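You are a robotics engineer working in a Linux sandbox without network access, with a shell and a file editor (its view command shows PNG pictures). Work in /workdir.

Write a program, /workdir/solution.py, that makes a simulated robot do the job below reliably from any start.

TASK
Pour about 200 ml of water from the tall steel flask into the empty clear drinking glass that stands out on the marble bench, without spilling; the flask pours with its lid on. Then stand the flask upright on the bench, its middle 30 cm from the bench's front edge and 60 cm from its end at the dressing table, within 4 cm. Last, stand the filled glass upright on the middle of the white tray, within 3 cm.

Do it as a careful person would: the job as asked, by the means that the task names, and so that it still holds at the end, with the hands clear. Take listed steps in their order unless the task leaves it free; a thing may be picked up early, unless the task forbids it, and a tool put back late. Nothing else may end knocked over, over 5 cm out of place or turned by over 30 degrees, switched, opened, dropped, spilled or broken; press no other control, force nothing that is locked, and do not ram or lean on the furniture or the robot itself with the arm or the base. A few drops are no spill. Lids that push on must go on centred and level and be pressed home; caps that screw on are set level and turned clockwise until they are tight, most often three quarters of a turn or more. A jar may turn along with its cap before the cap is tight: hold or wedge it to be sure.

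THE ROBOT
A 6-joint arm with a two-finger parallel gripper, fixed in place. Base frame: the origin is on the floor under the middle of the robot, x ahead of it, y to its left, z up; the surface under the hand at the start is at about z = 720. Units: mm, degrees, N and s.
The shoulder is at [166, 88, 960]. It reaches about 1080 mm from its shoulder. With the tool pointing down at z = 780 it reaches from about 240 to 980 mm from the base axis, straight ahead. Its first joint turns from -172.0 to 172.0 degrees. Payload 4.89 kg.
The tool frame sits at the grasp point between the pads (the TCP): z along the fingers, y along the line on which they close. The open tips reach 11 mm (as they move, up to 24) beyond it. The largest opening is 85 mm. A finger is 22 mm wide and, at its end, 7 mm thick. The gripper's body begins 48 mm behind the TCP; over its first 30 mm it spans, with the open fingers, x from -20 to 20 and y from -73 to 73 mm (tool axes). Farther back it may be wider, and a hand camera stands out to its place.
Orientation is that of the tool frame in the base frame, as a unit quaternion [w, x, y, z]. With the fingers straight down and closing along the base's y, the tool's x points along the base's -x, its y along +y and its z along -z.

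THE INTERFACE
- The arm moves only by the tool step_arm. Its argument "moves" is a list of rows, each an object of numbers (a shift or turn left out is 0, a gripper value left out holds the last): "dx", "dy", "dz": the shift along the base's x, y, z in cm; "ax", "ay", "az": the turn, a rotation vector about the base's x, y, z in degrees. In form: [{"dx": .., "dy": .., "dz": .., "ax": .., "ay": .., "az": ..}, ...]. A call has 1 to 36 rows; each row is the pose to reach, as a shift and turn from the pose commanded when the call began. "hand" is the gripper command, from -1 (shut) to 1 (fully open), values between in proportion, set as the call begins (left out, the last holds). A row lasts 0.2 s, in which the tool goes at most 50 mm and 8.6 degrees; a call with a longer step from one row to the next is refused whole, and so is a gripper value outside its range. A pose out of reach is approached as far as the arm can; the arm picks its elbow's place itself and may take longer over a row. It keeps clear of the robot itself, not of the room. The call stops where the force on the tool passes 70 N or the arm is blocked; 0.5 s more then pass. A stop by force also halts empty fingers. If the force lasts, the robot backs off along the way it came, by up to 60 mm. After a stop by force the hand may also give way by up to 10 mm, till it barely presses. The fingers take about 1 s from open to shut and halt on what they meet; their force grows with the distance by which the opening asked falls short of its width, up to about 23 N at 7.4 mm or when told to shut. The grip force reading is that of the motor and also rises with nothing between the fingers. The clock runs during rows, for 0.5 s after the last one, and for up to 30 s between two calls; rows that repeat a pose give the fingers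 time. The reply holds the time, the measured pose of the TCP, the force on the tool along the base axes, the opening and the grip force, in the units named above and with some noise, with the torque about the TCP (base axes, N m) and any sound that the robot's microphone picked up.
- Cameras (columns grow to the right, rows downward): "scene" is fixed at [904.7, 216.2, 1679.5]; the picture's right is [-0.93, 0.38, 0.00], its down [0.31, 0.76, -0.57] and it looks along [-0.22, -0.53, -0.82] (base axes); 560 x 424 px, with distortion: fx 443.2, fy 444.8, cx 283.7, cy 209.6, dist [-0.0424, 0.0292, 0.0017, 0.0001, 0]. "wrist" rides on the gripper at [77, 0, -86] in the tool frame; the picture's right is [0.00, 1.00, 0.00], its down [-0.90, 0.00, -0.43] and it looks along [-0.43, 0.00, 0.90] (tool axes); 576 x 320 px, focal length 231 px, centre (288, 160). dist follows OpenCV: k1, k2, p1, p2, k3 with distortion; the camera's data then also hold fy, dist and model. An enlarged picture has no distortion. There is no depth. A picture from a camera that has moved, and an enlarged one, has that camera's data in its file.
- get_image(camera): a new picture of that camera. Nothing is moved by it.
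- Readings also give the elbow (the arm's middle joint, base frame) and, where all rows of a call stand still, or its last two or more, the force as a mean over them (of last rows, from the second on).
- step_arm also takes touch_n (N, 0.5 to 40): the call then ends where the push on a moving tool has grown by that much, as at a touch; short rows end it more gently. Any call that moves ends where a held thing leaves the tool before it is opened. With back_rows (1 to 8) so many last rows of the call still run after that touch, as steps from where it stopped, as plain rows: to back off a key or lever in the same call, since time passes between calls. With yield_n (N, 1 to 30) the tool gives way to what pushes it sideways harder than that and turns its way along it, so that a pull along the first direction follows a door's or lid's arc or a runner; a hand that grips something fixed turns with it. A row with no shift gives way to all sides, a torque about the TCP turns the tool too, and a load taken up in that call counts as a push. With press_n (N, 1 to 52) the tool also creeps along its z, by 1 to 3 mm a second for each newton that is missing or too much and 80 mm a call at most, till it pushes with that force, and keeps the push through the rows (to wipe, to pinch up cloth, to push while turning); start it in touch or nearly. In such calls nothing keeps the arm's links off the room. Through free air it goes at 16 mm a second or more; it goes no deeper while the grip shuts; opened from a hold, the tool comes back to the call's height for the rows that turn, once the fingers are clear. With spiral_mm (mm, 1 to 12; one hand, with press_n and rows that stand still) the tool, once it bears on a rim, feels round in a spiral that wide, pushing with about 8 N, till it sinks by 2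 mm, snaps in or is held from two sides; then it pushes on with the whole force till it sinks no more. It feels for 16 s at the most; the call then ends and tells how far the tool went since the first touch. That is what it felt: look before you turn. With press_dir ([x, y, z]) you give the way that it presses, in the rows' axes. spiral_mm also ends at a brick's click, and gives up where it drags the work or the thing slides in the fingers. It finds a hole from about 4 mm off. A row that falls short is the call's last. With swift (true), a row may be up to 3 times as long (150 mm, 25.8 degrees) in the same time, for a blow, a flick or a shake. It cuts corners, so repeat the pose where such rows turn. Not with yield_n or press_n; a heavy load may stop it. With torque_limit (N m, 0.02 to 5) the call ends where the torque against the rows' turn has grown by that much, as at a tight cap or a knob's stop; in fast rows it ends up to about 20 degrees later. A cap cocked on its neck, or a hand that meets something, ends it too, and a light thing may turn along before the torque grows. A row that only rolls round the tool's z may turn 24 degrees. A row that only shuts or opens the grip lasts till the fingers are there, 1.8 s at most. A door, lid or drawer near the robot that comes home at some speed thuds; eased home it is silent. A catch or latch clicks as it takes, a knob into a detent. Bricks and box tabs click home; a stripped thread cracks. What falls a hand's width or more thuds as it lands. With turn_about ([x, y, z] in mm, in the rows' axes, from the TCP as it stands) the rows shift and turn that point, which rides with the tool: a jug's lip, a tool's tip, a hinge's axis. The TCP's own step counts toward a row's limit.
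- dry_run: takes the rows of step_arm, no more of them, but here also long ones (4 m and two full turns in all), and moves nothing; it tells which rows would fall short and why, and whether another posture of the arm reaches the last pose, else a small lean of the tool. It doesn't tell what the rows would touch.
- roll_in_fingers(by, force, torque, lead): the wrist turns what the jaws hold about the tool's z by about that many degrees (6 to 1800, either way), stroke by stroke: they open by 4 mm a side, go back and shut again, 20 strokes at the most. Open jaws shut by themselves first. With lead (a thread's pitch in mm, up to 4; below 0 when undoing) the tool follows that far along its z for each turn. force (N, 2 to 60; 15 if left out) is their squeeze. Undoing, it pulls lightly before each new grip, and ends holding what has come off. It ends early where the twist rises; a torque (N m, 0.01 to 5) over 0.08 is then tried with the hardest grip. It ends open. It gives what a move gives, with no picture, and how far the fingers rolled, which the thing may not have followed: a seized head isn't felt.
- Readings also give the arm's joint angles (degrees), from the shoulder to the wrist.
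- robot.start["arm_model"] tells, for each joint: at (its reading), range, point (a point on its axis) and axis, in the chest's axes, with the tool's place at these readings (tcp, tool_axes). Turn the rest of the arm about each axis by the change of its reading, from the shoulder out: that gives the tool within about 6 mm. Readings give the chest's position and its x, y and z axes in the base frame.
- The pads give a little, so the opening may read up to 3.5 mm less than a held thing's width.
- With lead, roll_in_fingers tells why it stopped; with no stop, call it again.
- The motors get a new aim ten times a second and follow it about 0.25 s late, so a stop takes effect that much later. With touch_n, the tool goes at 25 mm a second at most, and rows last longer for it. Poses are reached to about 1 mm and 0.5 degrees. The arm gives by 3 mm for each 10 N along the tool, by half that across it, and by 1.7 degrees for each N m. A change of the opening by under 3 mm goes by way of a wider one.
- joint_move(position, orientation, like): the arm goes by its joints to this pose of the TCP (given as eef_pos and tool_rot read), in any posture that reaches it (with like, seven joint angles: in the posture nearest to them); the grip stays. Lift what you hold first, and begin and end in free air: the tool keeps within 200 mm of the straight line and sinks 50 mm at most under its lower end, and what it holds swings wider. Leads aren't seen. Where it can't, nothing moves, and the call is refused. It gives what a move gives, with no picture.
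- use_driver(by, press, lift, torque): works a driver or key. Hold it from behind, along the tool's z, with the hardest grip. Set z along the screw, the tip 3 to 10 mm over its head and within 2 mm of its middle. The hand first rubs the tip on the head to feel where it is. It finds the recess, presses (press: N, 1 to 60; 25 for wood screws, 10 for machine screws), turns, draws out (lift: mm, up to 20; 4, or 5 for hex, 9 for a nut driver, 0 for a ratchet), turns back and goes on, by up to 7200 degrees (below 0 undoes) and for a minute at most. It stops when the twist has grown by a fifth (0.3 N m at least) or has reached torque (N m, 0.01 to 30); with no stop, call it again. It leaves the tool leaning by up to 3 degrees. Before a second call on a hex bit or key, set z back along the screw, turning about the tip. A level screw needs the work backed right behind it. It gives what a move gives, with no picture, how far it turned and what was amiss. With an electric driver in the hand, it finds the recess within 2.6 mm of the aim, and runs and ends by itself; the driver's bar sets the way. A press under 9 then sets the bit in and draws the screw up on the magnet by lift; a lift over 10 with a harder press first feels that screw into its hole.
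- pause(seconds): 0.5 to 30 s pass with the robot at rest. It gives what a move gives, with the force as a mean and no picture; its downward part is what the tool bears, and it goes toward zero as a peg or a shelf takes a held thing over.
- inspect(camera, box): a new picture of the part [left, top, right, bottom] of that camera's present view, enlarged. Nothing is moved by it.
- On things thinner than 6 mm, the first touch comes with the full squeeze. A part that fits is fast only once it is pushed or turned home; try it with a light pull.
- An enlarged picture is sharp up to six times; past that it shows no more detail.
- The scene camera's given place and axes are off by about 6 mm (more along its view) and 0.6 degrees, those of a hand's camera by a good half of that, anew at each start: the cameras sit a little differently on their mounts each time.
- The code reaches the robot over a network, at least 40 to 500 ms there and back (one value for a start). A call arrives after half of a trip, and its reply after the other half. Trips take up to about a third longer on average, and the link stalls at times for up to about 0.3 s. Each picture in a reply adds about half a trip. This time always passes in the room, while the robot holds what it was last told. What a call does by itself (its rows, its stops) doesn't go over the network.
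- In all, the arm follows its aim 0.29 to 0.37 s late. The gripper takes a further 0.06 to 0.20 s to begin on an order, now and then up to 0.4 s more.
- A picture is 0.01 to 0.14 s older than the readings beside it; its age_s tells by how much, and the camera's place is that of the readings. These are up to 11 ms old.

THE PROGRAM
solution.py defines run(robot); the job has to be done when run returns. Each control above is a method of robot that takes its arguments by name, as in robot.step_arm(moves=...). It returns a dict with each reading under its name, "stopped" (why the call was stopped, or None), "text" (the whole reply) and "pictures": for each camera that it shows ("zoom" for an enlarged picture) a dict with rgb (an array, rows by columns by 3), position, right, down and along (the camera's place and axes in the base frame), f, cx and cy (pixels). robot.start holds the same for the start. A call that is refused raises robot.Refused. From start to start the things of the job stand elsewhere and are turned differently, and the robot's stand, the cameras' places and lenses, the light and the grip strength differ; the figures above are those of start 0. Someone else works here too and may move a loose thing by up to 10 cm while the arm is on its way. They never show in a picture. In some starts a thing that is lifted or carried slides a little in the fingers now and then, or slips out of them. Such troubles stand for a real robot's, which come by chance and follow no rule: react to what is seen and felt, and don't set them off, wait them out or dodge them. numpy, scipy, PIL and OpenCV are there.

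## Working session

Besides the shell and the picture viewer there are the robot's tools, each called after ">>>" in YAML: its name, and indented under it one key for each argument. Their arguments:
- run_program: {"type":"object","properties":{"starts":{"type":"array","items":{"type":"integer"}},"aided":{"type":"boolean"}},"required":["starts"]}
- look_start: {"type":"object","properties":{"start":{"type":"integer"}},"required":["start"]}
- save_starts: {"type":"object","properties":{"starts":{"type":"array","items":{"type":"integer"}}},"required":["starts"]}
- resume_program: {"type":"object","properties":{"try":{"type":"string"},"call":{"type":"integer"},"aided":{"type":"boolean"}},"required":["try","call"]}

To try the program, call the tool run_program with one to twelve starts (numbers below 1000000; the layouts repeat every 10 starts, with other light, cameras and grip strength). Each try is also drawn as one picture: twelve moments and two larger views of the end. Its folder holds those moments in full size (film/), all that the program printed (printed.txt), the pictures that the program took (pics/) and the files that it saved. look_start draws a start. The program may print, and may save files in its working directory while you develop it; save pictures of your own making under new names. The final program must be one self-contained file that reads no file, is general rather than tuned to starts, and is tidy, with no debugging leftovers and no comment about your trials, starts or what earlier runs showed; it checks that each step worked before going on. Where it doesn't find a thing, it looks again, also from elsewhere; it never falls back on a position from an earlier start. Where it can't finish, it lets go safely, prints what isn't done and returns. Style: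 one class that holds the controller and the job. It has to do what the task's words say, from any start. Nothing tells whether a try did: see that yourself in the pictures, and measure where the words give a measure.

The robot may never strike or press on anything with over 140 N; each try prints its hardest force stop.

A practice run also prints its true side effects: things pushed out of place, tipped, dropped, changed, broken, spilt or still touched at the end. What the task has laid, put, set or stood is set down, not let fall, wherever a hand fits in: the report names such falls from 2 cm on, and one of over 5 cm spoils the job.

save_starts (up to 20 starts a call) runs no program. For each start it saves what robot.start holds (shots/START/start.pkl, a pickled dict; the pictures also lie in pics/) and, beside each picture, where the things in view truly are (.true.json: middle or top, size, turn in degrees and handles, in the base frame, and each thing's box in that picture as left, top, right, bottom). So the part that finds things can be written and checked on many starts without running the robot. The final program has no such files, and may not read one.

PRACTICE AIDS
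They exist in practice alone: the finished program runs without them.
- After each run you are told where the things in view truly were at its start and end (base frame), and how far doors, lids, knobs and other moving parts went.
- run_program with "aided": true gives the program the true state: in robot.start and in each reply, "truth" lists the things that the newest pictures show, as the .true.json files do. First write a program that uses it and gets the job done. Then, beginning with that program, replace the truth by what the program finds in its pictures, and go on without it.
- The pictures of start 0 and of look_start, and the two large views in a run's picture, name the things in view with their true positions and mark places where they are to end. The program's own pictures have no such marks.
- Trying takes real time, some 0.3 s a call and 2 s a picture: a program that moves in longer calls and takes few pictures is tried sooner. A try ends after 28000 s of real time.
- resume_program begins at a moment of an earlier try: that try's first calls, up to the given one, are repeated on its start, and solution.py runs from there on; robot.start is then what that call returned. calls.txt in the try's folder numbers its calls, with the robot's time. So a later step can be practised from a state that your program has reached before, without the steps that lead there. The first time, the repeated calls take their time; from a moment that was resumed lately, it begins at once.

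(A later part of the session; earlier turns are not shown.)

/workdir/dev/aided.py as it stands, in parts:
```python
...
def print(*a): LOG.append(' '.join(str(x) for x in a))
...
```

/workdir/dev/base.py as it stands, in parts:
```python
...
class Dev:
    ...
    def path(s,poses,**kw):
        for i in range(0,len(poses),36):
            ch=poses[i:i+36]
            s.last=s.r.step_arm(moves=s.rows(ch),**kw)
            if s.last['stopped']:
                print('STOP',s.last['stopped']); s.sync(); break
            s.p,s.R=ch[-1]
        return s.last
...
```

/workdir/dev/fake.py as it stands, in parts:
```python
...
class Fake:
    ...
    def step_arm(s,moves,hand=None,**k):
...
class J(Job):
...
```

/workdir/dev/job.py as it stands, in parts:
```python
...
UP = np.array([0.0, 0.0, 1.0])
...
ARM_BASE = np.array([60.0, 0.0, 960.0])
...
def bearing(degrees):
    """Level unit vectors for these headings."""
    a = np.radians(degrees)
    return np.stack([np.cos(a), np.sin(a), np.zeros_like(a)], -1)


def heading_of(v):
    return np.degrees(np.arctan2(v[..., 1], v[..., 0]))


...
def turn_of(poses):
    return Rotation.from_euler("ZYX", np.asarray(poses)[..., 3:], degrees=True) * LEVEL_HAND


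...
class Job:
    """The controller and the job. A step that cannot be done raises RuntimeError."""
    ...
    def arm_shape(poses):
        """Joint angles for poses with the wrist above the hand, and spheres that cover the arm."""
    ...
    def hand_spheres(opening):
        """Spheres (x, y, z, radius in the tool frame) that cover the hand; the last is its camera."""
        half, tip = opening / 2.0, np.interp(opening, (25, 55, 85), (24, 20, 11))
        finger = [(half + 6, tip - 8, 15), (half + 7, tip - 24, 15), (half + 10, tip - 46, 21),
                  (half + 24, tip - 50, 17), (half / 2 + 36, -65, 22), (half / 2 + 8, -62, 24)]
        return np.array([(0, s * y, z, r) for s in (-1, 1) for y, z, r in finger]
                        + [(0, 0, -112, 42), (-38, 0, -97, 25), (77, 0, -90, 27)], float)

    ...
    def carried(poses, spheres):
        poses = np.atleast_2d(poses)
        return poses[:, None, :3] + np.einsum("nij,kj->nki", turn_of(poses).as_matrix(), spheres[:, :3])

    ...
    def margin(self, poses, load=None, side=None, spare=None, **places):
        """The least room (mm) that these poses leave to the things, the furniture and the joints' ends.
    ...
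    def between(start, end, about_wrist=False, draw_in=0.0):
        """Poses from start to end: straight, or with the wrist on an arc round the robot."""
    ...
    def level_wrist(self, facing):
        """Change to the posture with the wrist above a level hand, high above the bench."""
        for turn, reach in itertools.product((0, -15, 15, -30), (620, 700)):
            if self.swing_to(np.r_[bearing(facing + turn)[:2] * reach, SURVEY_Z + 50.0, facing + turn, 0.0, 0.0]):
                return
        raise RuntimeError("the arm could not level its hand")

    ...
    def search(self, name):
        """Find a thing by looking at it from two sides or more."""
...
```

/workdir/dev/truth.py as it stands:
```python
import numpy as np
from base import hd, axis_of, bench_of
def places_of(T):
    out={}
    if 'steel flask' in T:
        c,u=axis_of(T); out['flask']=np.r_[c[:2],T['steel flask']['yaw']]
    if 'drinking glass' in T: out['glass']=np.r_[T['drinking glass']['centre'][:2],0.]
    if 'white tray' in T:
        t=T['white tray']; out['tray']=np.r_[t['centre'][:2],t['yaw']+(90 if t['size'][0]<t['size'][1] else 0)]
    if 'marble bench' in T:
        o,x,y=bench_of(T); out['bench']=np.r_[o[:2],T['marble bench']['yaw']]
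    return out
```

```bash
cd /workdir; tail -45 runs/041_start71/log.txt | cut -c1-900; cat dev/f7.txt dev/f8.txt | cut -c1-200
```

```text
>> search ('glass',)
#76 t192 step_arm 3  p [585.9, -174.7, 1147.9] F [0.5, 0.0, -17.9] M [-0.81, 0.72, -0.06] w 75.4 q5 -121 q6 88  
#77 t196 step_arm 15  p [443.1, 64.0, 1185.6] F [0.3, 1.0, -18.5] M [-0.96, 0.6, 0.02] w 75.4 q5 -152 q6 88  
SHORT of [ 437.    74.2 1190.   -40.     0.    90. ] model [[  23.6  -15.9    0.   117.5   11.6 -153.6   90. ]] real [21.3, -16.2, 0.0, 118.3, 12.4, -151.7, 87.7] t: 195.7
eef_pos: [443.1, 64.0, 1185.6]
tool_rot: [-0.284, 0.308, -0.636, 0.648]
contact_force: [0.3, 1.0, -18.5]
moment: [-0.96, 0.6, 0.02]
grip_width: 75.4
grasp_force: 0.1
joint angles: [21.3, -16.2, 0.0, 118.3, 12.4, -151.7, 87.7]
elbow: [-54.7, -36.3, 1367.5]
out of reach, approached as far as the arm can: row 15 (row 15: the arm would meet the robot's body; short by 12.0 mm and 0.0 degrees)
joints allow a turn about the tool's z of: [0.0, -120.0]
chest position: [0.0, 0.3, 960.0]
chest axes: [[1.0, 0.0, -0.0003], [0.0, 1.0, -0.0001], [0.0003, 0.0001, 1.0]]
#78 t197 joint_move   p [443.4, 64.0, 1185.8] F [0.4, 0.1, -17.4] M [-0.93, 0.63, 0.0] w 75.4 q5 -152 q6 88  
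#79 t198 step_arm 1  p [443.4, 64.0, 1185.8] F [-0.6, 0.4, -17.5] M [-0.92, 0.59, 0.0] w 75.4 q5 -152 q6 88  
SHORT of [ 437.    74.2 1190.   -40.     0.    90. ] model [[  23.6  -15.9    0.   117.5   11.6 -153.6   90. ]] real [21.2, -16.2, 0.0, 118.4, 12.6, -151.7, 87.7] t: 198.1
eef_pos: [443.4, 64.0, 1185.8]
tool_rot: [-0.285, 0.307, -0.636, 0.648]
contact_force: [-0.6, 0.4, -17.5]
moment: [-0.92, 0.59, 0.0]
grip_width: 75.4
grasp_force: 0.1
joint angles: [21.2, -16.2, 0.0, 118.4, 12.6, -151.7, 87.7]
elbow: [-54.7, -36.3, 1367.5]
out of reach, approached as far as the arm can: row 1 (row 1: the arm would meet the robot's body; short by 12.0 mm and 0.0 degrees)
joints allow a turn about the tool's z of: [0.0, -120.0]
chest position: [0.0, 0.3, 960.0]
chest axes: [[1.0, 0.0, -0.0003], [0.0, 1.0, -0.0001], [0.0003, 0.0001, 1.0]]
#80 t205 step_arm 28  p [528.5, -475.2, 1149.8] F [0.5, -0.2, -18.6] M [-0.34, 1.08, 0.04] w 75.4 q5 -119 q6 90  
#81 t208 step_arm 10  p [527.9, -474.3, 962.8] F [-0.2, 0.0, -17.6] M [-0.39, 1.06, 0.0] w 75.4 q5 -119 q6 90  
>> set_down ()
#82 t210 pause  {'seconds': 1.0} p [528.2, -474.7, 963.1] F [0.07, 0.03, -17.77] M [-0.4, 1.09, 0.01] w 75.4 q5 -119 q6 90  
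#83 t212 step_arm 4  p [528.5, -474.9, 963.8] F [1.6, -0.6, -17.0] M [-0.41, 1.14, 0.02] w 75.4 q5 -119 q6 94  
#84 t218 step_arm 27 {'touch_n': np.float64(10.661999999999999)} p [527.3, -475.2, 932.4] F [-4.4, -0.5, 9.0] M [0.01, 1.27, 0.01] w 75.4 q5 -119 q6 94  
#85 t220 pause  {'seconds': 1.0} p [527.3, -475.3, 932.4] F [-4.56, 0.47, 8.79] M [-0.2, 1.18, 0.04] w 75.4 q5 -119 q6 94  
#86 t223 step_arm 7 {'hand': 0.2941176470588236} p [527.3, -474.7, 929.3] F [-4.56, 0.31, -0.1] M [-0.06, 0.18, 0.09] w 55.1 q5 -119 q6 96  
#87 t225 step_arm 4  p [528.5, -474.6, 927.0] F [-0.1, 0.4, -1.0] M [0.04, -0.01, 0.0] w 54.7 q5 -119 q6 92  
#88 t227 pause  {'seconds': 1.0} p [528.2, -474.5, 926.6] F [-0.08, -0.04, 0.01] M [0.01, 0.01, 0.01] w 54.7 q5 -119 q6 92  
#89 t234 step_arm 34 {'touch_n': 1.5} p [504.1, -377.0, 927.1] F [0.4, 0.6, 0.2] M [0.02, 0.0, 0.03] w 54.7 q5 -127 q6 92  
<< set_down None
<< put_back None
#90 t244 step_arm 29 {'touch_n': 4.0} p [504.1, -377.6, 1152.8] F [-0.7, 0.7, -0.3] M [0.01, -0.03, -0.02] w 54.7 q5 -126 q6 92  
9 {'glass': [397, 255], 'tray': [146, 489], 'flask': [698, 322]} handle 152 r 863 104 Done: 192 ml poured, the flask at its place, the glass on the tray.
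6 {'glass': [303, 203], 'tray': [155, 479], 'flask': [591, 497]} handle 313 r 865 106 Done: 192 ml poured, the flask at its place, the glass on the tray.
8 {'glass': [337, 279], 'tray': [144, 457], 'flask': [633, 335]} handle 140 r 745 100 Done: 192 ml poured, the flask at its place, the glass on the tray.
7 {'glass': [303, 271], 'tray': [211, 538], 'flask': [604, 407]} handle 339 r 710 106 Done: 192 ml poured, the flask at its place, the glass on the tray.
9 {'glass': [244, 211], 'tray': [111, 611], 'flask': [519, 414]} handle 49 r 831 126 Done: 192 ml poured, the flask at its place, the glass on the tray.
6 {'glass': [386, 240], 'tray': [229, 441], 'flask': [615, 498]} handle 85 r 863 166 Done: 192 ml poured, the flask at its place, the glass on the tray.
6 {'glass': [213, 213], 'tray': [162, 455], 'flask': [684, 453]} handle 167 r 813 103 Done: 192 ml poured, the flask at its place, the glass on the tray.
5 {'glass': [333, 240], 'tray': [218, 455], 'flask': [590, 404]} handle 305 r 675 140 Done: 192 ml poured, the flask at its place, the glass on the tray.
4 {'glass': [247, 244], 'tray': [158, 621], 'flask': [646, 366]} handle 250 r 804 121 Done: 192 ml poured, the flask at its place, the glass on the tray.
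6 {'glass': [271, 253], 'tray': [114, 506], 'flask': [488, 363]} handle 192 r 757 102 Done: 192 ml poured, the flask at its place, the glass on the tray.
7 {'glass': [315, 266], 'tray': [165, 556], 'flask': [651, 444]} handle 185 r 762 106 Done: 192 ml poured, the flask at its place, the glass on the tray.
8 {'glass': [203, 239], 'tray': [237, 538], 'flask': [661, 399]} handle 86 r 811 135 Done: 192 ml poured, the flask at its place, the glass on the tray.
8 {'glass': [239, 208], 'tray': [262, 552], 'flask': [565, 415]} handle 115 r 826 122 Done: 192 ml poured, the flask at its place, the glass on the tray.
2 {'glass': [313, 227], 'tray': [253, 591], 'flask': [625, 469]} handle 103 r 780 139 Done: 192 ml poured, the flask at its place, the glass on the tray.
7 {'glass': [417, 205], 'tray': [236, 620], 'flask': [578, 473]} handle 309 r 765 114 Done: 192 ml poured, the flask at its place, the glass on the tray.
5 {'glass': [287, 213], 'tray': [209, 524], 'flask': [632, 398]} handle 29 r 688 141 Done: 192 ml poured, the flask at its place, the glass on the tray.
0 {'glass': [226, 211], 'tray': [190, 592], 'flask': [558, 477]} handle 117 r 851 133 Done: 192 ml poured, the flask at its place, the glass on the tray.
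7 {'glass': [324, 247], 'tray': [149, 565], 'flask': [503, 534]} handle 319 r 807 109 Done: 192 ml poured, the flask at its place, the glass on the tray.
5 {'glass': [256, 177], 'tray': [170, 513], 'flask': [602, 344]} handle 25 r 627 146 Done: 192 ml poured, the flask at its place, the glass on the tray.
2 {'glass': [237, 223], 'tray': [265, 590], 'flask': [558, 427]} handle 306 r 744 122 Done: 192 ml poured, the flask at its place, the glass on the tray.
7 {'glass': [256, 219], 'tray': [135, 520], 'flask': [703, 391]} handle 138 r 736 106 Done: 192 ml poured, the flask at its place, the glass on the tray.
4 {'glass': [241, 171], 'tray': [192, 584], 'flask': [727, 543]} handle 111 r 998 123 Done: 192 ml poured, the flask at its place, the glass on the tray.
2 {'glass': [349, 250], 'tray': [260, 591], 'flask': [587, 592]} handle 339 r 905 107 Done: 192 ml poured, the flask at its place, the glass on the tray.
8 {'glass': [233, 197], 'tray': [270, 490], 'flask': [563, 500]} handle 9 r 911 104 Done: 192 ml poured, the flask at its place, the glass on the tray.
4 {'glass': [374, 224], 'tray': [145, 628], 'flask': [547, 560]} handle 304 r 933 110 Done: 192 ml poured, the flask at its place, the glass on the tray.
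0 {'glass': [219, 227], 'tray': [151, 459], 'flask': [588, 601]} handle 139 r 969 112 Done: 192 ml poured, the flask at its place, the glass on the tray.
2 {'glass': [393, 234], 'tray': [243, 534], 'flask': [723, 567]} handle 13 r 879 154 Done: 192 ml poured, the flask at its place, the glass on the tray.
5 {'glass': [401, 177], 'tray': [119, 424], 'flask': [690, 572]} handle 291 r 869 143 Done: 192 ml poured, the flask at its place, the glass on the tray.
```

```bash
cd /workdir; grep -l "meet the robot" runs/*/log.txt; grep -h "meet the robot" -B9 runs/*/log.txt | grep "SHORT" | cut -c1-220 | sort | uniq | head -20; echo; cat runs/*/log.txt | grep -o "q5 [-0-9]* q6 [-0-9]*" | awk '{q5=$2;q6=$4; k=int((q6+202.5)/45)*45-180; if(!(k in lo)||q5<lo[k])lo[k]=q5; if(!(k in hi)||q5>hi[k])hi[k]=q5; n[k]++} END{for(k in lo)print k,lo[k],hi[k],n[k]}' | sort -n; cat runs/*/log.txt | grep "^#" | awk '{for(i=1;i<=NF;i++) if($i=="q5" && $(i+1)<-145) print}' | cut -c1-170 | awk '{print $(NF-2),$NF}' | sort | uniq -c | sort -k3n -k2n | head -70
```

```text
runs/021_start52/log.txt
runs/021_start53/log.txt
runs/021_start54/log.txt
runs/021_start58/log.txt
runs/037_start75/log.txt
runs/041_start71/log.txt
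SHORT of [  49.6 -577.9 1230.   -95.1   35.     0. ] model [[-109.5    3.8   -0.    76.5  -45.2  -78.2    0. ]] real [-105.3, -17.8, 0.0, 96.4, -55.2, -56.2, -28.0] t: 53.4
SHORT of [ 210.9 -280.2 1190.    20.     0.    90. ] model [[-123.1   -4.7   -0.   108.5   13.8   53.1   90. ]] real [-108.5, -23.4, 0.0, 126.7, 11.4, 2.6, 85.9] t: 124.8
SHORT of [ 309.8 -240.7 1190.    20.     0.    90. ] model [[-110.5  -11.8   -0.   114.5   12.7   40.5   90. ]] real [-107.6, -10.7, 0.0, 114.2, 13.3, 35.2, 87.3] t: 188.2
SHORT of [ 309.8 -240.7 1190.    20.     0.    90. ] model [[-110.5  -11.8   -0.   114.5   12.7   40.5   90. ]] real [-107.8, -10.6, 0.0, 114.6, 13.2, 35.3, 87.4] t: 190.3
SHORT of [ 320.2 -291.2 1190.    -0.     0.    90. ] model [[-113.8  -17.2   -0.   118.3   11.2   23.8   90. ]] real [-105.9, -15.4, 0.0, 117.8, 11.7, 13.5, 87.1] t: 131.6
SHORT of [ 331.  -228.3 1190.     0.     0.    90. ] model [[-118.4  -28.4   -0.   124.8    6.4   28.4   90. ]] real [-107.7, -21.9, 0.0, 121.9, 8.5, 15.5, 85.1] t: 369.4
SHORT of [ 437.    74.2 1190.   -40.     0.    90. ] model [[  23.6  -15.9    0.   117.5   11.6 -153.6   90. ]] real [21.2, -16.2, 0.0, 118.4, 12.6, -151.7, 87.7] t: 198.1
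SHORT of [ 437.    74.2 1190.   -40.     0.    90. ] model [[  23.6  -15.9    0.   117.5   11.6 -153.6   90. ]] real [21.3, -16.2, 0.0, 118.3, 12.4, -151.7, 87.7] t: 195.7

-90 -140 107 431
-45 -139 106 146
0 -137 104 2823
45 -133 93 229
90 -161 56 827
      3 -152 88
      2 -161 89
      1 -152 89
      1 -161 90
      2 -153 90
      5 -152 90
      6 -151 90
      1 -150 90
      1 -149 90
      6 -148 90
      2 -147 90
      2 -146 90
```

```bash
cd /workdir/dev; cat > t_own.py <<'E'
from fake import *
np.set_printoptions(precision=1)
j=J(Fake(1))
for pose in ([437,74.2,1190,-40,0,90],[443.4,64,1186+4,-40,0,90]):
    pose=np.array(pose,float)
    q,arm,r=j.arm_shape(pose)
    held=j.hand_spheres(75.)
    c=j.carried(pose,held)[0]
    d=np.linalg.norm(c[:,None]-arm[0][None,:19],axis=-1)-held[:,3][:,None]-r[:19]
    print(q,d.min(1),d.argmin(1))
    d=np.linalg.norm(arm[0][-4:,None]-arm[0][None,:19],axis=-1)-43-r[:19]; print(d.min(1),d.argmin(1))
    print(c[-1],arm[0][9:19])
E
python3 t_own.py
```

```text
[[  23.6  -15.9    0.   117.5   11.6 -153.6   90. ]] [ 95.1  81.5  57.1  52.5  30.1  45.9 144.3 135.3 119.8 133.5 111.4  86.4  32.9  75.   37.4] [18 18 18 18 18 18 18 18 18 18 18 18 18 18 18]
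[97.1 68.5 46.  33.1] [18 18 18 18]
[ 318.6   73.1 1190. ] [[ -46.8  -46.6 1368.7]
 [  -7.7  -29.5 1360. ]
 [  31.4  -12.5 1351.2]
 [  70.5    4.6 1342.5]
 [ 109.6   21.6 1333.7]
 [ 148.7   38.7 1325. ]
 [ 187.9   55.8 1316.2]
 [ 227.    72.8 1307.5]
 [ 266.1   89.9 1298.7]
 [ 305.2  106.9 1290. ]]
[[  21.   -16.5    0.   117.9   11.4 -151.    90. ]] [ 99.6  86.1  61.9  57.6  35.2  50.3 147.7 138.6 123.  136.4 114.2  89.7  35.9  79.2  37.6] [18 18 18 18 18 18 18 18 18 18 18 18 18 18 18]
[96.8 68.8 47.3 35.5] [18 18 18 18]
[ 325.    62.9 1190. ] [[ -52.7  -43.3 1367.5]
 [ -12.8  -28.  1358.9]
 [  27.   -12.7 1350.3]
 [  66.9    2.6 1341.7]
 [ 106.7   17.9 1333.1]
 [ 146.6   33.2 1324.4]
 [ 186.5   48.5 1315.8]
 [ 226.3   63.9 1307.2]
 [ 266.2   79.2 1298.6]
 [ 306.    94.5 1290. ]]
```

```bash
cd /workdir; grep "^#" runs/*/log.txt | awk '{for(i=1;i<=NF;i++) if($i=="q5" && $(i+1)<-143) print}' | cut -c1-190 | sed 's/F \[.*w / w /'
```

```text
runs/020_start41/log.txt:#21 t46 step_arm 16  p [522.6, -279.1, 1149.6]  w 0.0 q5 -151 q6 90  
runs/020_start41/log.txt:#24 t55 step_arm 9 {'touch_n': 4.0} p [523.6, -279.1, 990.5]  w 0.0 q5 -151 q6 90  
runs/020_start41/log.txt:#27 t58 step_arm 6  p [531.0, -319.0, 990.4]  w 0.0 q5 -149 q6 90  
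runs/020_start42/log.txt:#21 t54 step_arm 18  p [499.9, -382.0, 1148.0]  w 0.0 q5 -151 q6 90  
runs/020_start42/log.txt:#24 t63 step_arm 9 {'touch_n': 4.0} p [498.8, -382.0, 989.6]  w 0.0 q5 -151 q6 90  
runs/020_start42/log.txt:#27 t67 step_arm 6  p [495.4, -425.6, 992.1]  w 0.0 q5 -145 q6 90  
runs/020_start42/log.txt:#119 t391 step_arm 34 {'touch_n': 1.5} p [400.8, -295.4, 932.6]  w 55.7 q5 -148 q6 90  
runs/020_start42/log.txt:#124 t397 step_arm 7 {'hand': 1.0} p [400.8, -295.4, 932.5]  w 85.5 q5 -148 q6 90  
runs/020_start42/log.txt:#125 t399 step_arm 6  p [402.6, -296.3, 1150.8]  w 85.5 q5 -148 q6 90  
runs/021_start50/log.txt:#21 t49 step_arm 18  p [489.8, -386.5, 1149.6]  w 55.3 q5 -151 q6 90  
runs/021_start51/log.txt:#35 t84 step_arm 16  p [525.3, -282.2, 1149.9]  w 0.0 q5 -152 q6 90  
runs/021_start51/log.txt:#38 t93 step_arm 9 {'touch_n': 4.0} p [524.7, -281.9, 990.2]  w 0.0 q5 -152 q6 90  
runs/021_start51/log.txt:#41 t98 step_arm 6  p [528.7, -322.7, 989.8]  w 0.0 q5 -147 q6 90  
runs/021_start52/log.txt:#21 t51 step_arm 17  p [456.3, -324.7, 1150.1]  w 0.0 q5 -150 q6 90  
runs/021_start52/log.txt:#35 t79 step_arm 17  p [499.0, -380.4, 1148.9]  w 0.0 q5 -152 q6 90  
runs/021_start52/log.txt:#38 t87 step_arm 9 {'touch_n': 4.0} p [497.4, -382.5, 988.8]  w 0.0 q5 -151 q6 90  
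runs/021_start52/log.txt:#41 t91 step_arm 6  p [494.3, -420.6, 989.9]  w 0.0 q5 -147 q6 90  
runs/037_start32/log.txt:#21 t46 step_arm 18  p [502.4, -381.5, 1149.9]  w 0.0 q5 -153 q6 90  
runs/037_start32/log.txt:#24 t54 step_arm 9 {'touch_n': 4.0} p [503.4, -381.7, 991.3]  w 0.0 q5 -153 q6 90  
runs/037_start32/log.txt:#27 t57 step_arm 6  p [495.2, -423.8, 990.8]  w 0.0 q5 -146 q6 90  
runs/037_start32/log.txt:#115 t336 step_arm 34 {'touch_n': 1.5} p [404.0, -295.9, 932.7]  w 54.7 q5 -148 q6 90  
runs/037_start32/log.txt:#120 t340 step_arm 7 {'hand': 1.0} p [404.0, -295.9, 932.7]  w 84.7 q5 -148 q6 90  
runs/037_start32/log.txt:#121 t342 step_arm 6  p [401.9, -296.5, 1149.6]  w 84.7 q5 -148 q6 90  
runs/041_start70/log.txt:#21 t42 step_arm 18  p [537.4, -336.6, 1151.0]  w 55.7 q5 -152 q6 90  
runs/041_start71/log.txt:#21 t52 step_arm 16  p [498.1, -322.2, 1150.2]  w 0.0 q5 -145 q6 90  
runs/041_start71/log.txt:#35 t82 step_arm 16  p [527.7, -280.9, 1150.0]  w 0.0 q5 -152 q6 90  
runs/041_start71/log.txt:#38 t91 step_arm 9 {'touch_n': 4.0} p [527.5, -282.4, 989.9]  w 0.0 q5 -152 q6 89  
runs/041_start71/log.txt:#41 t95 step_arm 5  p [527.3, -321.7, 990.1]  w 0.0 q5 -146 q6 90  
runs/041_start71/log.txt:#77 t196 step_arm 15  p [443.1, 64.0, 1185.6]  w 75.4 q5 -152 q6 88  
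runs/041_start71/log.txt:#78 t197 joint_move   p [443.4, 64.0, 1185.8]  w 75.4 q5 -152 q6 88  
runs/041_start71/log.txt:#79 t198 step_arm 1  p [443.4, 64.0, 1185.8]  w 75.4 q5 -152 q6 88  
runs/041_start72/log.txt:#21 t44 step_arm 19  p [500.1, -457.5, 1149.7]  w 0.0 q5 -161 q6 89  
runs/041_start72/log.txt:#22 t51 step_arm 9 {'touch_n': 4.0} p [500.2, -457.9, 989.9]  w 0.0 q5 -161 q6 89  
runs/041_start72/log.txt:#25 t53 step_arm 5  p [500.2, -458.3, 1149.2]  w 0.0 q5 -161 q6 90  
```

View /workdir/runs/041_start71/film.png

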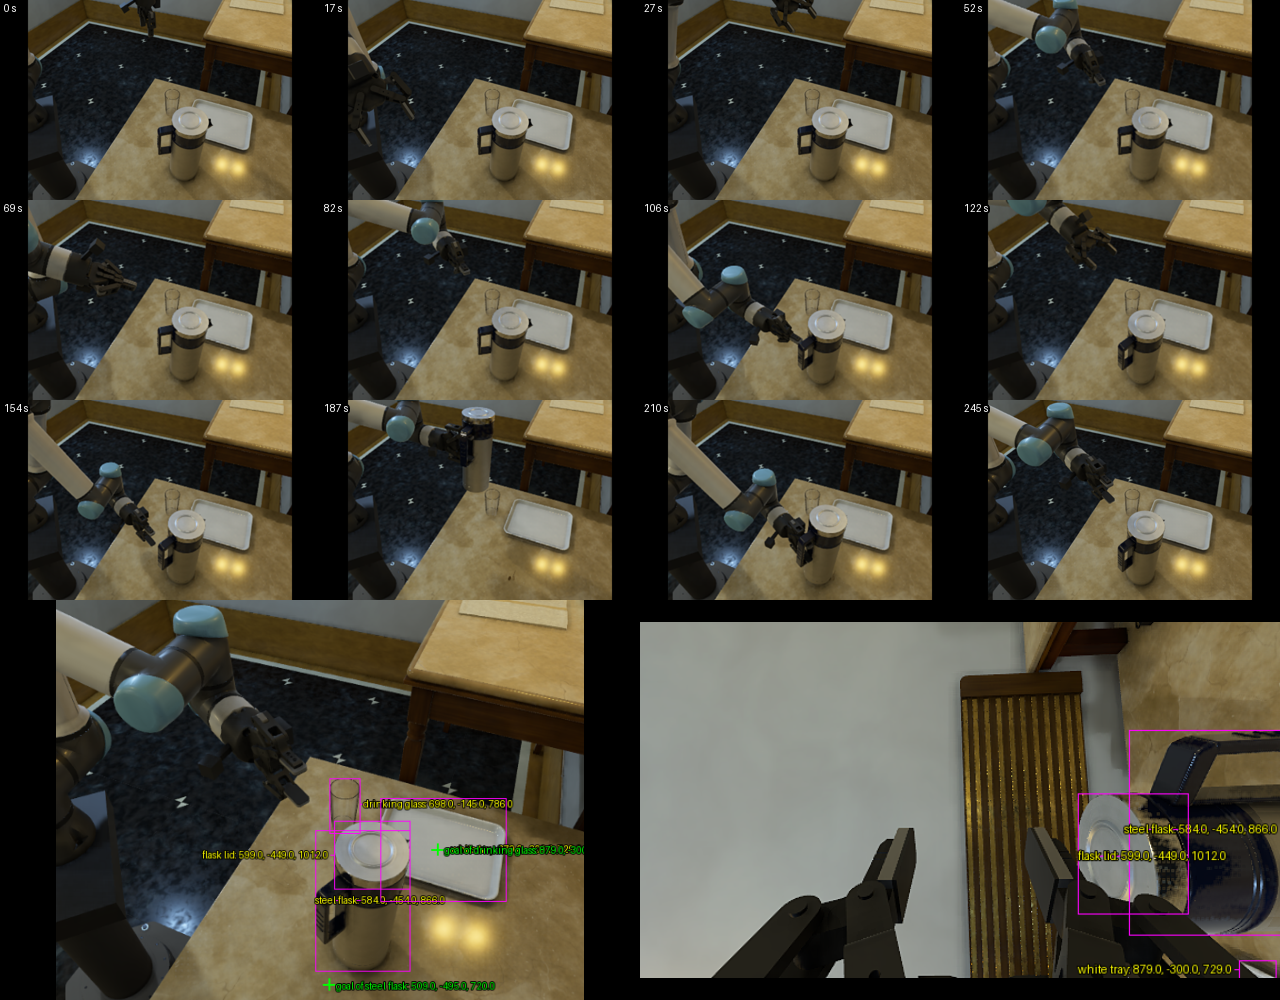

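```bash
cd /workdir/dev; cat > probe.py <<'E'
import sys,pickle,re; sys.path.insert(0,'/workdir/dev')
import numpy as np
from job import *
def rows(j,poses):
    r=np.hstack([(poses[:,:3]-j.aim[0])/10,(turn_of(poses)*j.aim[1].inv()).as_rotvec(degrees=True)])
    return [dict(zip(("dx","dy","dz","ax","ay","az"),x)) for x in r.tolist()]
def run(robot,n=500,seed=0):
    j=Job(robot); j.reply=robot.step_arm(moves=[{"dz":1.0}],hand=1.0); j.level_wrist(0.); j.bench=np.array([-9000,-9000,0.]); rg=np.random.default_rng(seed); out=[]
    while len(out)<n:
        w=ARM_BASE+bearing(rg.uniform(-90,90))*rg.uniform(170,600); h=heading_of(w-ARM_BASE)+rg.uniform(-115,115); roll=rg.choice([0,90,-90]); pitch=0 if roll else rg.choice([0,15,25,30])
        p=np.r_[w[:2],rg.choice([790,932,990,1150,1190]),h,pitch,roll]; p[:2]+=242*np.cos(np.radians(pitch))*bearing(h)[:2]
        top=np.r_[p[:2],max(p[2],1150),p[3:]]
        P=np.vstack([j.between(j.pose,top,True)[1:],j.between(top,p)[3::3]])
        m=np.array([j.margin(x) for x in P])
        if m.min()<0: continue
        try: r=robot.dry_run(moves=rows(j,P))
        except robot.Refused as e: print('refused',e); continue
        out.append((P,m,r['text']))
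        if len(out)<4: print({k:v for k,v in r.items() if k!='pictures'})
    pickle.dump(out,open('probe.pkl','wb'))
E
cat > /workdir/solution.py <<'E'
import sys; sys.path.insert(0,'/workdir/dev'); import probe
def run(robot): probe.run(robot)
E
```

```text
(no output)
```

>>> run_program:
  starts: [71]
  aided: true

```text
start 71: the program ran to its end; ended at 234 s after 502 calls; force stops 0; side effects: none; picture: runs/042_start71/film.png
truly, at the start (base frame, mm): steel flask middle [605.0, -434.0, 866.0], turned 165.0 degrees; drinking glass middle [698.0, -145.0, 786.0], turned 58.0 degrees; white tray middle [879.0, -300.0, 729.0], turned -134.0 degrees; flask lid middle [620.0, -438.0, 1012.0], turned 165.0 degrees
truly, at the end (base frame, mm): steel flask middle [605.0, -434.0, 866.0], turned 165.0 degrees; drinking glass middle [698.0, -145.0, 786.0], turned 58.0 degrees; white tray middle [879.0, -300.0, 729.0], turned -134.0 degrees
{'stopped': None, 'text': 'every row is in reach', 'every row is in reach': '', 'truth': [{'name': 'steel flask', 'centre': [605.0, -434.0, 866.0], 'size': [180.0, 114.0, 292.0], 'yaw': 165.0, 'tilt': 0, 'foot_top_z': [720.0, 1012.0], 'handles': [[523.0, -413.0, 933.0]]}, {'name': 'drinking glass', 'centre': [698.0, -145.0, 786.0], 'size': [71.0, 71.0, 132.0], 'yaw': 58.0, 'tilt': 0, 'foot_top_z': [720.0, 852.0]}, {'name': 'white tray', 'centre': [879.0, -300.0, 729.0], 'size': [231.0, 297.0, 19.0], 'yaw': -134.0, 'tilt': 0, 'foot_top_z': [720.0, 739.0]}]}
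{'stopped': None, 'text': 'every row is in reach', 'every row is in reach': '', 'truth': [{'name': 'steel flask', 'centre': [605.0, -434.0, 866.0], 'size': [180.0, 114.0, 292.0], 'yaw': 165.0, 'tilt': 0, 'foot_top_z': [720.0, 1012.0], 'handles': [[523.0, -413.0, 933.0]]}, {'name': 'drinking glass', 'centre': [698.0, -145.0, 786.0], 'size': [71.0, 71.0, 132.0], 'yaw': 58.0, 'tilt': 0, 'foot_top_z': [720.0, 852.0]}, {'name': 'white tray', 'centre': [879.0, -300.0, 729.0], 'size': [231.0, 297.0, 19.0], 'yaw': -134.0, 'tilt': 0, 'foot_top_z': [720.0, 739.0]}]}
{'stopped': None, 'text': 'every row is in reach', 'every row is in reach': '', 'truth': [{'name': 'steel flask', 'centre': [605.0, -434.0, 866.0], 'size': [180.0, 114.0, 292.0], 'yaw': 165.0, 'tilt': 0, 'foot_top_z': [720.0, 1012.0], 'handles': [[523.0, -413.0, 933.0]]}, {'name': 'drinking glass', 'centre': [698.0, -145.0, 786.0], 'size': [71.0, 71.0, 132.0], 'yaw': 58.0, 'tilt': 0, 'foot_top_z': [720.0, 852.0]}, {'name': 'white tray', 'centre': [879.0, -300.0, 729.0], 'size': [231.0, 297.0, 19.0], 'yaw': -134.0, 'tilt': 0, 'foot_top_z': [720.0, 739.0]}]}
```

```bash
cd /workdir/dev; cat > t_probe.py <<'E'
import pickle,re,sys,collections
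from job import *
np.set_printoptions(precision=0,suppress=True,linewidth=200)
D=pickle.load(open(sys.argv[1],'rb'))
print(collections.Counter(re.sub(r'[-0-9.]+','#',t)[:60] for _,_,t in D).most_common(8))
for P,m,t in D:
    if t.startswith('every row'): continue
    k=re.search(r'row (\d+):\s*([^;]*)',t)
    if not k: print('??',t[:300]); continue
    i=int(k.group(1))-1
    q=Job.arm_shape(P[i])[0][0]; w=P[i,:3]-242*turn_of(P[i]).apply(UP)
    print(i,P[i],'q',q,'m %.0f min %.0f'%(m[i],m.min()),'wr %.0f'%np.hypot(*(w-ARM_BASE)[:2]),k.group(2)[:45])
E
python3 t_probe.py ../runs/042_start71/probe.pkl | sort -k1,1 | head -90
```

```text
14 [ 559.  113. 1199.   57.    9.    0.] q [-34. -16.  -0. 124. 100.   9.   0.] m 0 min 0 wr 378 joint 4 at its end (1 is at the shoulder)
15 [ 339.  374. 1193.   91.   10.    0.] q [  0. -28.   0. 130.  94.  10.   0.] m 0 min 0 wr 315 joint 4 at its end (1 is at the shoulder)
16 [ 494.  -46. 1188.   29.   11.    0.] q [-64. -35.  -0. 131.  79.  11.   0.] m 0 min 0 wr 277 joint 4 at its end (1 is at the shoulder)
17 [  53.  406. 1182.  117.   11.    0.] q [ 25. -48.   0. 137.  77.  11.   0.] m 0 min 0 wr 219 joint 4 at its end (1 is at the shoulder)
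18 [  47.  440. 1177.  114.    0.   71.] q [ 34. -27.   0. 126.   9. -10.  71.] m 36 min 17 wr 234 the arm would meet the robot's body
18 [ -11.  402. 1177.  133.    0.  -71.] q [ 34. -25.   0. 125.  10.   9. -71.] m 33 min 17 wr 244 the arm would meet the robot's body
18 [ -11.  402. 1177.  135.    0.    0.] q [ 35. -24.   0. 124.  11.  11.   0.] m 37 min 18 wr 253 the arm would meet the robot's body
18 [ 274.  427. 1177.   59.    0.   71.] q [ 33. -27.   0. 126.   9. -64.  71.] m 45 min 8 wr 237 the arm would meet the robot's body
18 [ 621.  -28. 1177.   46.   12.    0.] q [-44.  -5.  -0. 117. 106.  12.   0.] m 0 min 0 wr 445 joint 4 at its end (1 is at the shoulder)
19 [  90. -508. 1172. -136.    0.  -75.] q [ -79.   -0.   -0.  107.   17. -148.  -75.] m 32 min 10 wr 398 the arm would meet the robot's body
19 [ 137.  429. 1172.  114.   12.    0.] q [ 22. -35.   0. 134.  86.  13.   0.] m 0 min 0 wr 274 joint 4 at its end (1 is at the shoulder)
19 [ 324. -193. 1205.  -84.    0.  -75.] q [ -22.  -26.   -0.  122.    5. -151.  -75.] m 25 min 1 wr 242 the arm would meet the robot's body
19 [ 365.   90. 1172.  -29.    0.  -75.] q [  30.  -28.    0.  127.    9. -149.  -75.] m 30 min 5 wr 229 the arm would meet the robot's body
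19 [ 435.  143. 1172.  -28.    0.  -75.] q [  32.  -15.    0.  119.   15. -150.  -75.] m 29 min 4 wr 303 the arm would meet the robot's body
20 [  18.  444. 1166.  125.    0.  -79.] q [ 38. -21.   0. 125.  13.  -3. -79.] m 21 min 15 wr 263 the arm would meet the robot's body
20 [  48.  436. 1201.  114.    0.  -79.] q [ 33. -28.   0. 123.   5.  -9. -79.] m 32 min 16 wr 232 the arm would meet the robot's body
20 [ -72.  424. 1166.  144.    0.   79.] q [ 50. -17.   0. 122.  15.   4.  79.] m 24 min 17 wr 288 the arm would meet the robot's body
20 [ 268. -248. 1166.  -96.    0.  -79.] q [ -37.  -28.   -0.  128.   10. -148.  -79.] m 33 min 18 wr 231 the arm would meet the robot's body
20 [ 394.  156. 1201.  -16.    0.   79.] q [  32.  -26.    0.  122.    6. -138.   79.] m 32 min 32 wr 244 the arm would meet the robot's body
20 [ 456.  189. 1166.  -23.    0.  -79.] q [  35.  -10.    0.  116.   17. -148.  -79.] m 34 min 18 wr 332 the arm would meet the robot's body
20 [ 476. -161. 1166.  -70.    0.  -79.] q [ -12.   -8.   -0.  115.   17. -149.  -79.] m 32 min 16 wr 341 the arm would meet the robot's body
20 [ 594. -255. 1166.   26.   13.    0.] q [-64.   1.  -0. 113. 110.  13.   0.] m 0 min 0 wr 482 joint 4 at its end (1 is at the shoulder)
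21 [ -59.  354. 1161.  152.    0.    0.] q [ 37. -22.   0. 126.  14.  25.   0.] m 45 min 2 wr 257 the arm would meet the robot's body
21 [ -62.  443. 1161.  145.   14.    0.] q [ 52. -26.   0. 130.  88.  14.   0.] m 0 min 0 wr 317 joint 4 at its end (1 is at the shoulder)
21 [ -72. -664. 1198. -155.    0.  -82.] q [ -95.   23.   -0.   75.    8. -150.  -82.] m 31 min 10 wr 569 the arm would meet the robot's body
21 [ 127. -340. 1198. -129.    0.   82.] q [ -65.  -21.   -0.  120.    9. -155.   82.] m 28 min 12 wr 269 the arm would meet the robot's body
21 [ 127. -382. 1161. -133.    0.   82.] q [ -67.  -13.   -0.  120.   17. -156.   82.] m 28 min 9 wr 311 the arm would meet the robot's body
21 [ 251. -539. 1161. -127.    0.   82.] q [ -62.   12.   -0.   95.   17. -155.   82.] m 28 min 13 wr 481 the arm would meet the robot's body
21 [ 273.  392. 1198.   42.   28.    0.] q [ 45. -18.   0. 103. -32. -93.   0.] m 45 min 45 wr 253 the arm would meet the robot's body
21 [ 320.  362. 1198.   41.    0.  -82.] q [ 32. -31.   0. 125.   4. -81. -82.] m 45 min 45 wr 218 the arm would meet the robot's body
21 [ 346. -371. 1161. -106.    0.   82.] q [ -42.   -2.   -0.  111.   18. -154.   82.] m 28 min 13 wr 381 the arm would meet the robot's body
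21 [ 381.  298. 1161.   18.    0.    0.] q [  35.  -25.    0.  127.   12. -107.    0.] m 45 min 45 wr 243 the arm would meet the robot's body
21 [ 399.  457. 1198.   -3.    0.   82.] q [  62.   10.    0.   91.   12. -155.   82.] m 28 min 12 wr 479 the arm would meet the robot's body
21 [ 405.  276. 1161.  -15.    0.   82.] q [  50.   -5.    0.  114.   18. -155.   82.] m 28 min 11 wr 358 the arm would meet the robot's body
21 [ 486.  315. 1161.  -23.    0.   82.] q [  47.    8.    0.   99.   18. -159.   82.] m 23 min 2 wr 455 the arm would meet the robot's body
21 [ 651.  239. 1161.  -35.    0.   82.] q [  30.   20.    0.   84.   14. -154.   82.] m 28 min 14 wr 543 the arm would meet the robot's body
21 [ 653.  129. 1161.  -42.    0.  -82.] q [  20.   15.    0.   91.   16. -151.  -82.] m 29 min 19 wr 504 the arm would meet the robot's body
22 [  36. -534. 1155. -150.    0.   86.] q [ -83.    8.   -0.  100.   19. -157.   86.] m 24 min 15 wr 453 the arm would meet the robot's body
22 [  91.  470. 1155.  106.    0.    0.] q [ 36. -22.   0. 127.  15. -20.   0.] m 45 min 11 wr 257 the arm would meet the robot's body
22 [  94. -474. 1155. -137.    0.  -86.] q [ -77.   -3.   -0.  112.   19. -150.  -86.] m 33 min 28 wr 374 the arm would meet the robot's body
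22 [ -82.  270. 1194.  178.    0.   86.] q [ 40. -19.   0. 119.  10.  47.  86.] m 45 min 18 wr 280 the arm would meet the robot's body
22 [ 296. -197. 1155.  -87.    0.   86.] q [ -24.  -28.   -0.  130.   12. -153.   86.] m 33 min 23 wr 230 the arm would meet the robot's body
22 [ 355.  515. 1194.    1.    0.   86.] q [  69.   15.    0.   86.   11. -158.   86.] m 23 min 14 wr 513 the arm would meet the robot's body
22 [ 402.   47. 1155.  -45.    0.   86.] q [  23.  -19.    0.  124.   16. -158.   86.] m 23 min 14 wr 277 the arm would meet the robot's body
22 [ 407. -337. 1194. -100.    0.   86.] q [ -34.   -1.   -0.  104.   13. -156.   86.] m 27 min 17 wr 399 the arm would meet the robot's body
22 [ 464. -516. 1155. -107.    0.  -86.] q [ -45.   22.   -0.   83.   15. -152.  -86.] m 29 min 25 wr 553 the arm would meet the robot's body
22 [ 470.  202. 1155.  -28.    0.   86.] q [  37.   -3.    0.  113.   19. -154.   86.] m 30 min 20 wr 370 the arm would meet the robot's body
22 [ 528. -491. 1155. -100.    0.  -86.] q [ -40.   24.   -0.   79.   14. -151.  -86.] m 32 min 28 wr 572 the arm would meet the robot's body
22 [ 721.  -16. 1155.  -59.    0.   86.] q [   6.   24.    0.   80.   14. -155.   86.] m 29 min 19 wr 569 the arm would meet the robot's body
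23 [ 114.  491. 1150.   99.    0.    0.] q [ 40. -20.   0. 126.  16. -32.   0.] m 45 min 34 wr 268 the arm would meet the robot's body
23 [ 148.  517. 1150.   85.    0.  -90.] q [ 48. -17.   0. 124.  17. -53. -90.] m 45 min 45 wr 284 the arm would meet the robot's body
23 [ 193. -322. 1150. -119.    0.   90.] q [ -53.  -19.   -0.  126.   17. -155.   90.] m 26 min 25 wr 272 the arm would meet the robot's body
23 [ 226. -218. 1150.  -98.    0.   90.] q [ -36.  -34.   -0.  133.    9. -152.   90.] m 33 min 13 wr 199 the arm would meet the robot's body
23 [ 226. -650. 1190. -133.    0.   90.] q [ -69.   24.   -0.   75.    9. -154.   90.] m 28 min 26 wr 576 the arm would meet the robot's body
23 [ 365.  387. 1150.   -2.    0.   90.] q [  61.    1.    0.  109.   20. -153.   90.] m 30 min 28 wr 398 the arm would meet the robot's body
23 [ 497.  152. 1150.  -34.    0.   90.] q [  30.   -2.    0.  113.   20. -154.   90.] m 28 min 26 wr 374 the arm would meet the robot's body
23 [ 613. -317. 1150.  -85.    0.  -90.] q [ -23.   20.   -0.   87.   16. -152.  -90.] m 32 min 32 wr 535 the arm would meet the robot's body
23 [ 625.  -77. 1150.  -64.    0.   90.] q [   1.   12.    0.   96.   19. -155.   90.] m 26 min 25 wr 481 the arm would meet the robot's body
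23 [ 717.   25. 1150.  -53.    0.  -90.] q [   9.   22.    0.   83.   15. -152.  -90.] m 32 min 32 wr 555 the arm would meet the robot's body
23 [-137.  336. 1150.  187.    0.  -90.] q [ 62.  -4.   0. 114.  20.  35. -90.] m 45 min 18 wr 367 joint 6 at its end (1 is at the shoulder)
23 [-140.  550. 1150.  184.    0.   90.] q [72. 24.  0. 80. 15. 22. 90.] m 45 min 17 wr 569 joint 6 at its end (1 is at the shoulder)
29 [ 379.  256. 1030.   26.    0.   90.] q [  7. -31.   0. 151.  29. -71.  90.] m 18 min 5 wr 180 the arm would meet the robot's body
30 [ 313.   44. 1010.  -32.    0.  -90.] q [  26.  -28.    0.  153.   35. -149.  -90.] m 11 min 5 wr 180 the arm would meet the robot's body
30 [ 426.  201. 1010.   33.    0.   90.] q [-26. -30.  -0. 154.  34. -32.  90.] m 10 min 3 wr 176 the arm would meet the robot's body
31 [ 375. -145.  790.   25.    0.  -90.] q [-99.  41.  -0. 146.  98.  34. -90.] m 18 min 17 wr 266 the arm would meet the robot's body
6 [ 574.   46. 1242.   51.    9.    0.] q [-41. -16.  -0. 115.  82.   9.   0.] m 0 min 0 wr 389 joint 4 at its end (1 is at the shoulder)
[('every row is in reach', 434), ('would fall short: row #, #, #, #, #, #, #, #, #, #, # (row #', 13), ('would fall short: row #, #, #, #, #, #, #, #, #, # (row #: t', 10), ('would fall short: row #, #, #, #, #, #, #, #, #, #, #, #, #,', 10), ('would fall short: row #, #, #, #, #, #, #, #, # (row #: the ', 9), ('would fall short: row #, #, #, #, #, #, #, #, #, #, #, # (ro', 8), ('would fall short: row #, #, #, #, #, #, #, #, #, #, #, #, # ', 5), ('would fall short: row #, # (row #: the arm would meet the ro', 3)]
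```

```bash
cd /workdir/dev; cat > t_mast.py <<'E'
import pickle,re,sys,itertools
from job import *
np.set_printoptions(precision=0,suppress=True,linewidth=200)
D=pickle.load(open('../runs/042_start71/probe.pkl','rb'))
ok,bad=[],[]
for P,m,t in D:
    k=re.search(r'row (\d+):\s*([^;]*)',t)
    if t.startswith('every row'): ok+=list(P); continue
    i=int(k.group(1))-1; ok+=list(P[:i])
    if 'body' in k.group(2): bad.append(P[i])
ok,bad=np.array(ok),np.array(bad)
qo,co,r=Job.arm_shape(ok); qb,cb,_=Job.arm_shape(bad)
B=(qb[:,5]>-146)&(qb[:,0]>25); cb=cb[B]; print(B.sum())
s=qo[:,0]>5; co=co[s]
best=[]
for x,y,top in itertools.product(range(-400,-100,15),range(-300,150,15),(1000,1100,1200,1300,1500)):
    def g(c):
        c=c[:,:9]; d=np.hypot(np.linalg.norm(c[...,:2]-(x,y),axis=-1),np.maximum(c[...,2]-top,0))-r[:9]; return d.min(1)
    a,b=g(co),g(cb); best.append(((a<b.max()).sum(),x,y,top,b.max(),a.min(),b.min()))
for b in sorted(best)[:12]: print(np.array(b))
print('ok q1,q2 frontier')
for lo in range(-100,100,10):
    s=(qo[:,0]>=lo)&(qo[:,0]<lo+10); t=(qb[:,0]>=lo)&(qb[:,0]<lo+10)&(qb[:,5]>-146)
    if s.any(): print(lo,s.sum(),'min ok q2 %.0f'%qo[s,1].min(),'bad',qb[t,1])
for lo,hi in((-95,-70),(-70,-20),(-20,20),(20,70),(70,95)):
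    s=(ok[:,5]>=lo)&(ok[:,5]<hi); print('roll',lo,hi,'ok q5',qo[s,5].min(),qo[s,5].max())
E
python3 t_mast.py
```

```text
16
[  11. -130.   15. 1300.  -35.  -39.  -49.]
[  12. -115.    0. 1200.   -8.  -43.  -19.]
[  12. -115.   15. 1200.  -19.  -47.  -33.]
[  13. -115.  -15. 1200.    6.  -41.   -7.]
[  14. -145.    0. 1300.  -21.  -38.  -39.]
[  16. -130.    0. 1300.  -22.  -52.  -37.]
[  20. -130.  -30. 1200.   23.  -30.    8.]
[  20. -130.  -15. 1200.   10.  -41.   -7.]
[  21. -130.  -60. 1200.   51.   -2.   36.]
[  21. -130.  -45. 1200.   37.  -17.   23.]
[  21. -115.  -30. 1200.   20.  -30.    5.]
[  22. -145.  -45. 1200.   42.  -12.   23.]
ok q1,q2 frontier
-100 325 min ok q2 -37 bad [41.]
-90 401 min ok q2 -36 bad []
-80 569 min ok q2 -33 bad []
-70 640 min ok q2 -34 bad []
-60 915 min ok q2 -38 bad []
-50 1132 min ok q2 -37 bad []
-40 1698 min ok q2 -42 bad []
-30 2695 min ok q2 -40 bad [-30.]
-20 1766 min ok q2 -36 bad []
-10 1327 min ok q2 -28 bad []
0 963 min ok q2 -40 bad [-31.]
10 797 min ok q2 -41 bad []
20 641 min ok q2 -39 bad []
30 499 min ok q2 -28 bad [-28. -27. -26. -25. -22. -25. -27. -22. -24. -31. -21.]
40 373 min ok q2 -26 bad [-20. -17. -17. -19. -18.]
50 266 min ok q2 -15 bad []
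60 123 min ok q2 -15 bad []
70 46 min ok q2 8 bad []
roll -95 -70 ok q5 -150.57803691779029 57.77303580915424
roll -70 -20 ok q5 -142.9482162427139 23.831074164912422
roll -20 20 ok q5 -154.28188240917 43.922273812134904
roll 20 70 ok q5 -142.31879633096426 22.829222285761404
roll 70 95 ok q5 -154.84519625194753 48.27600506974733
```

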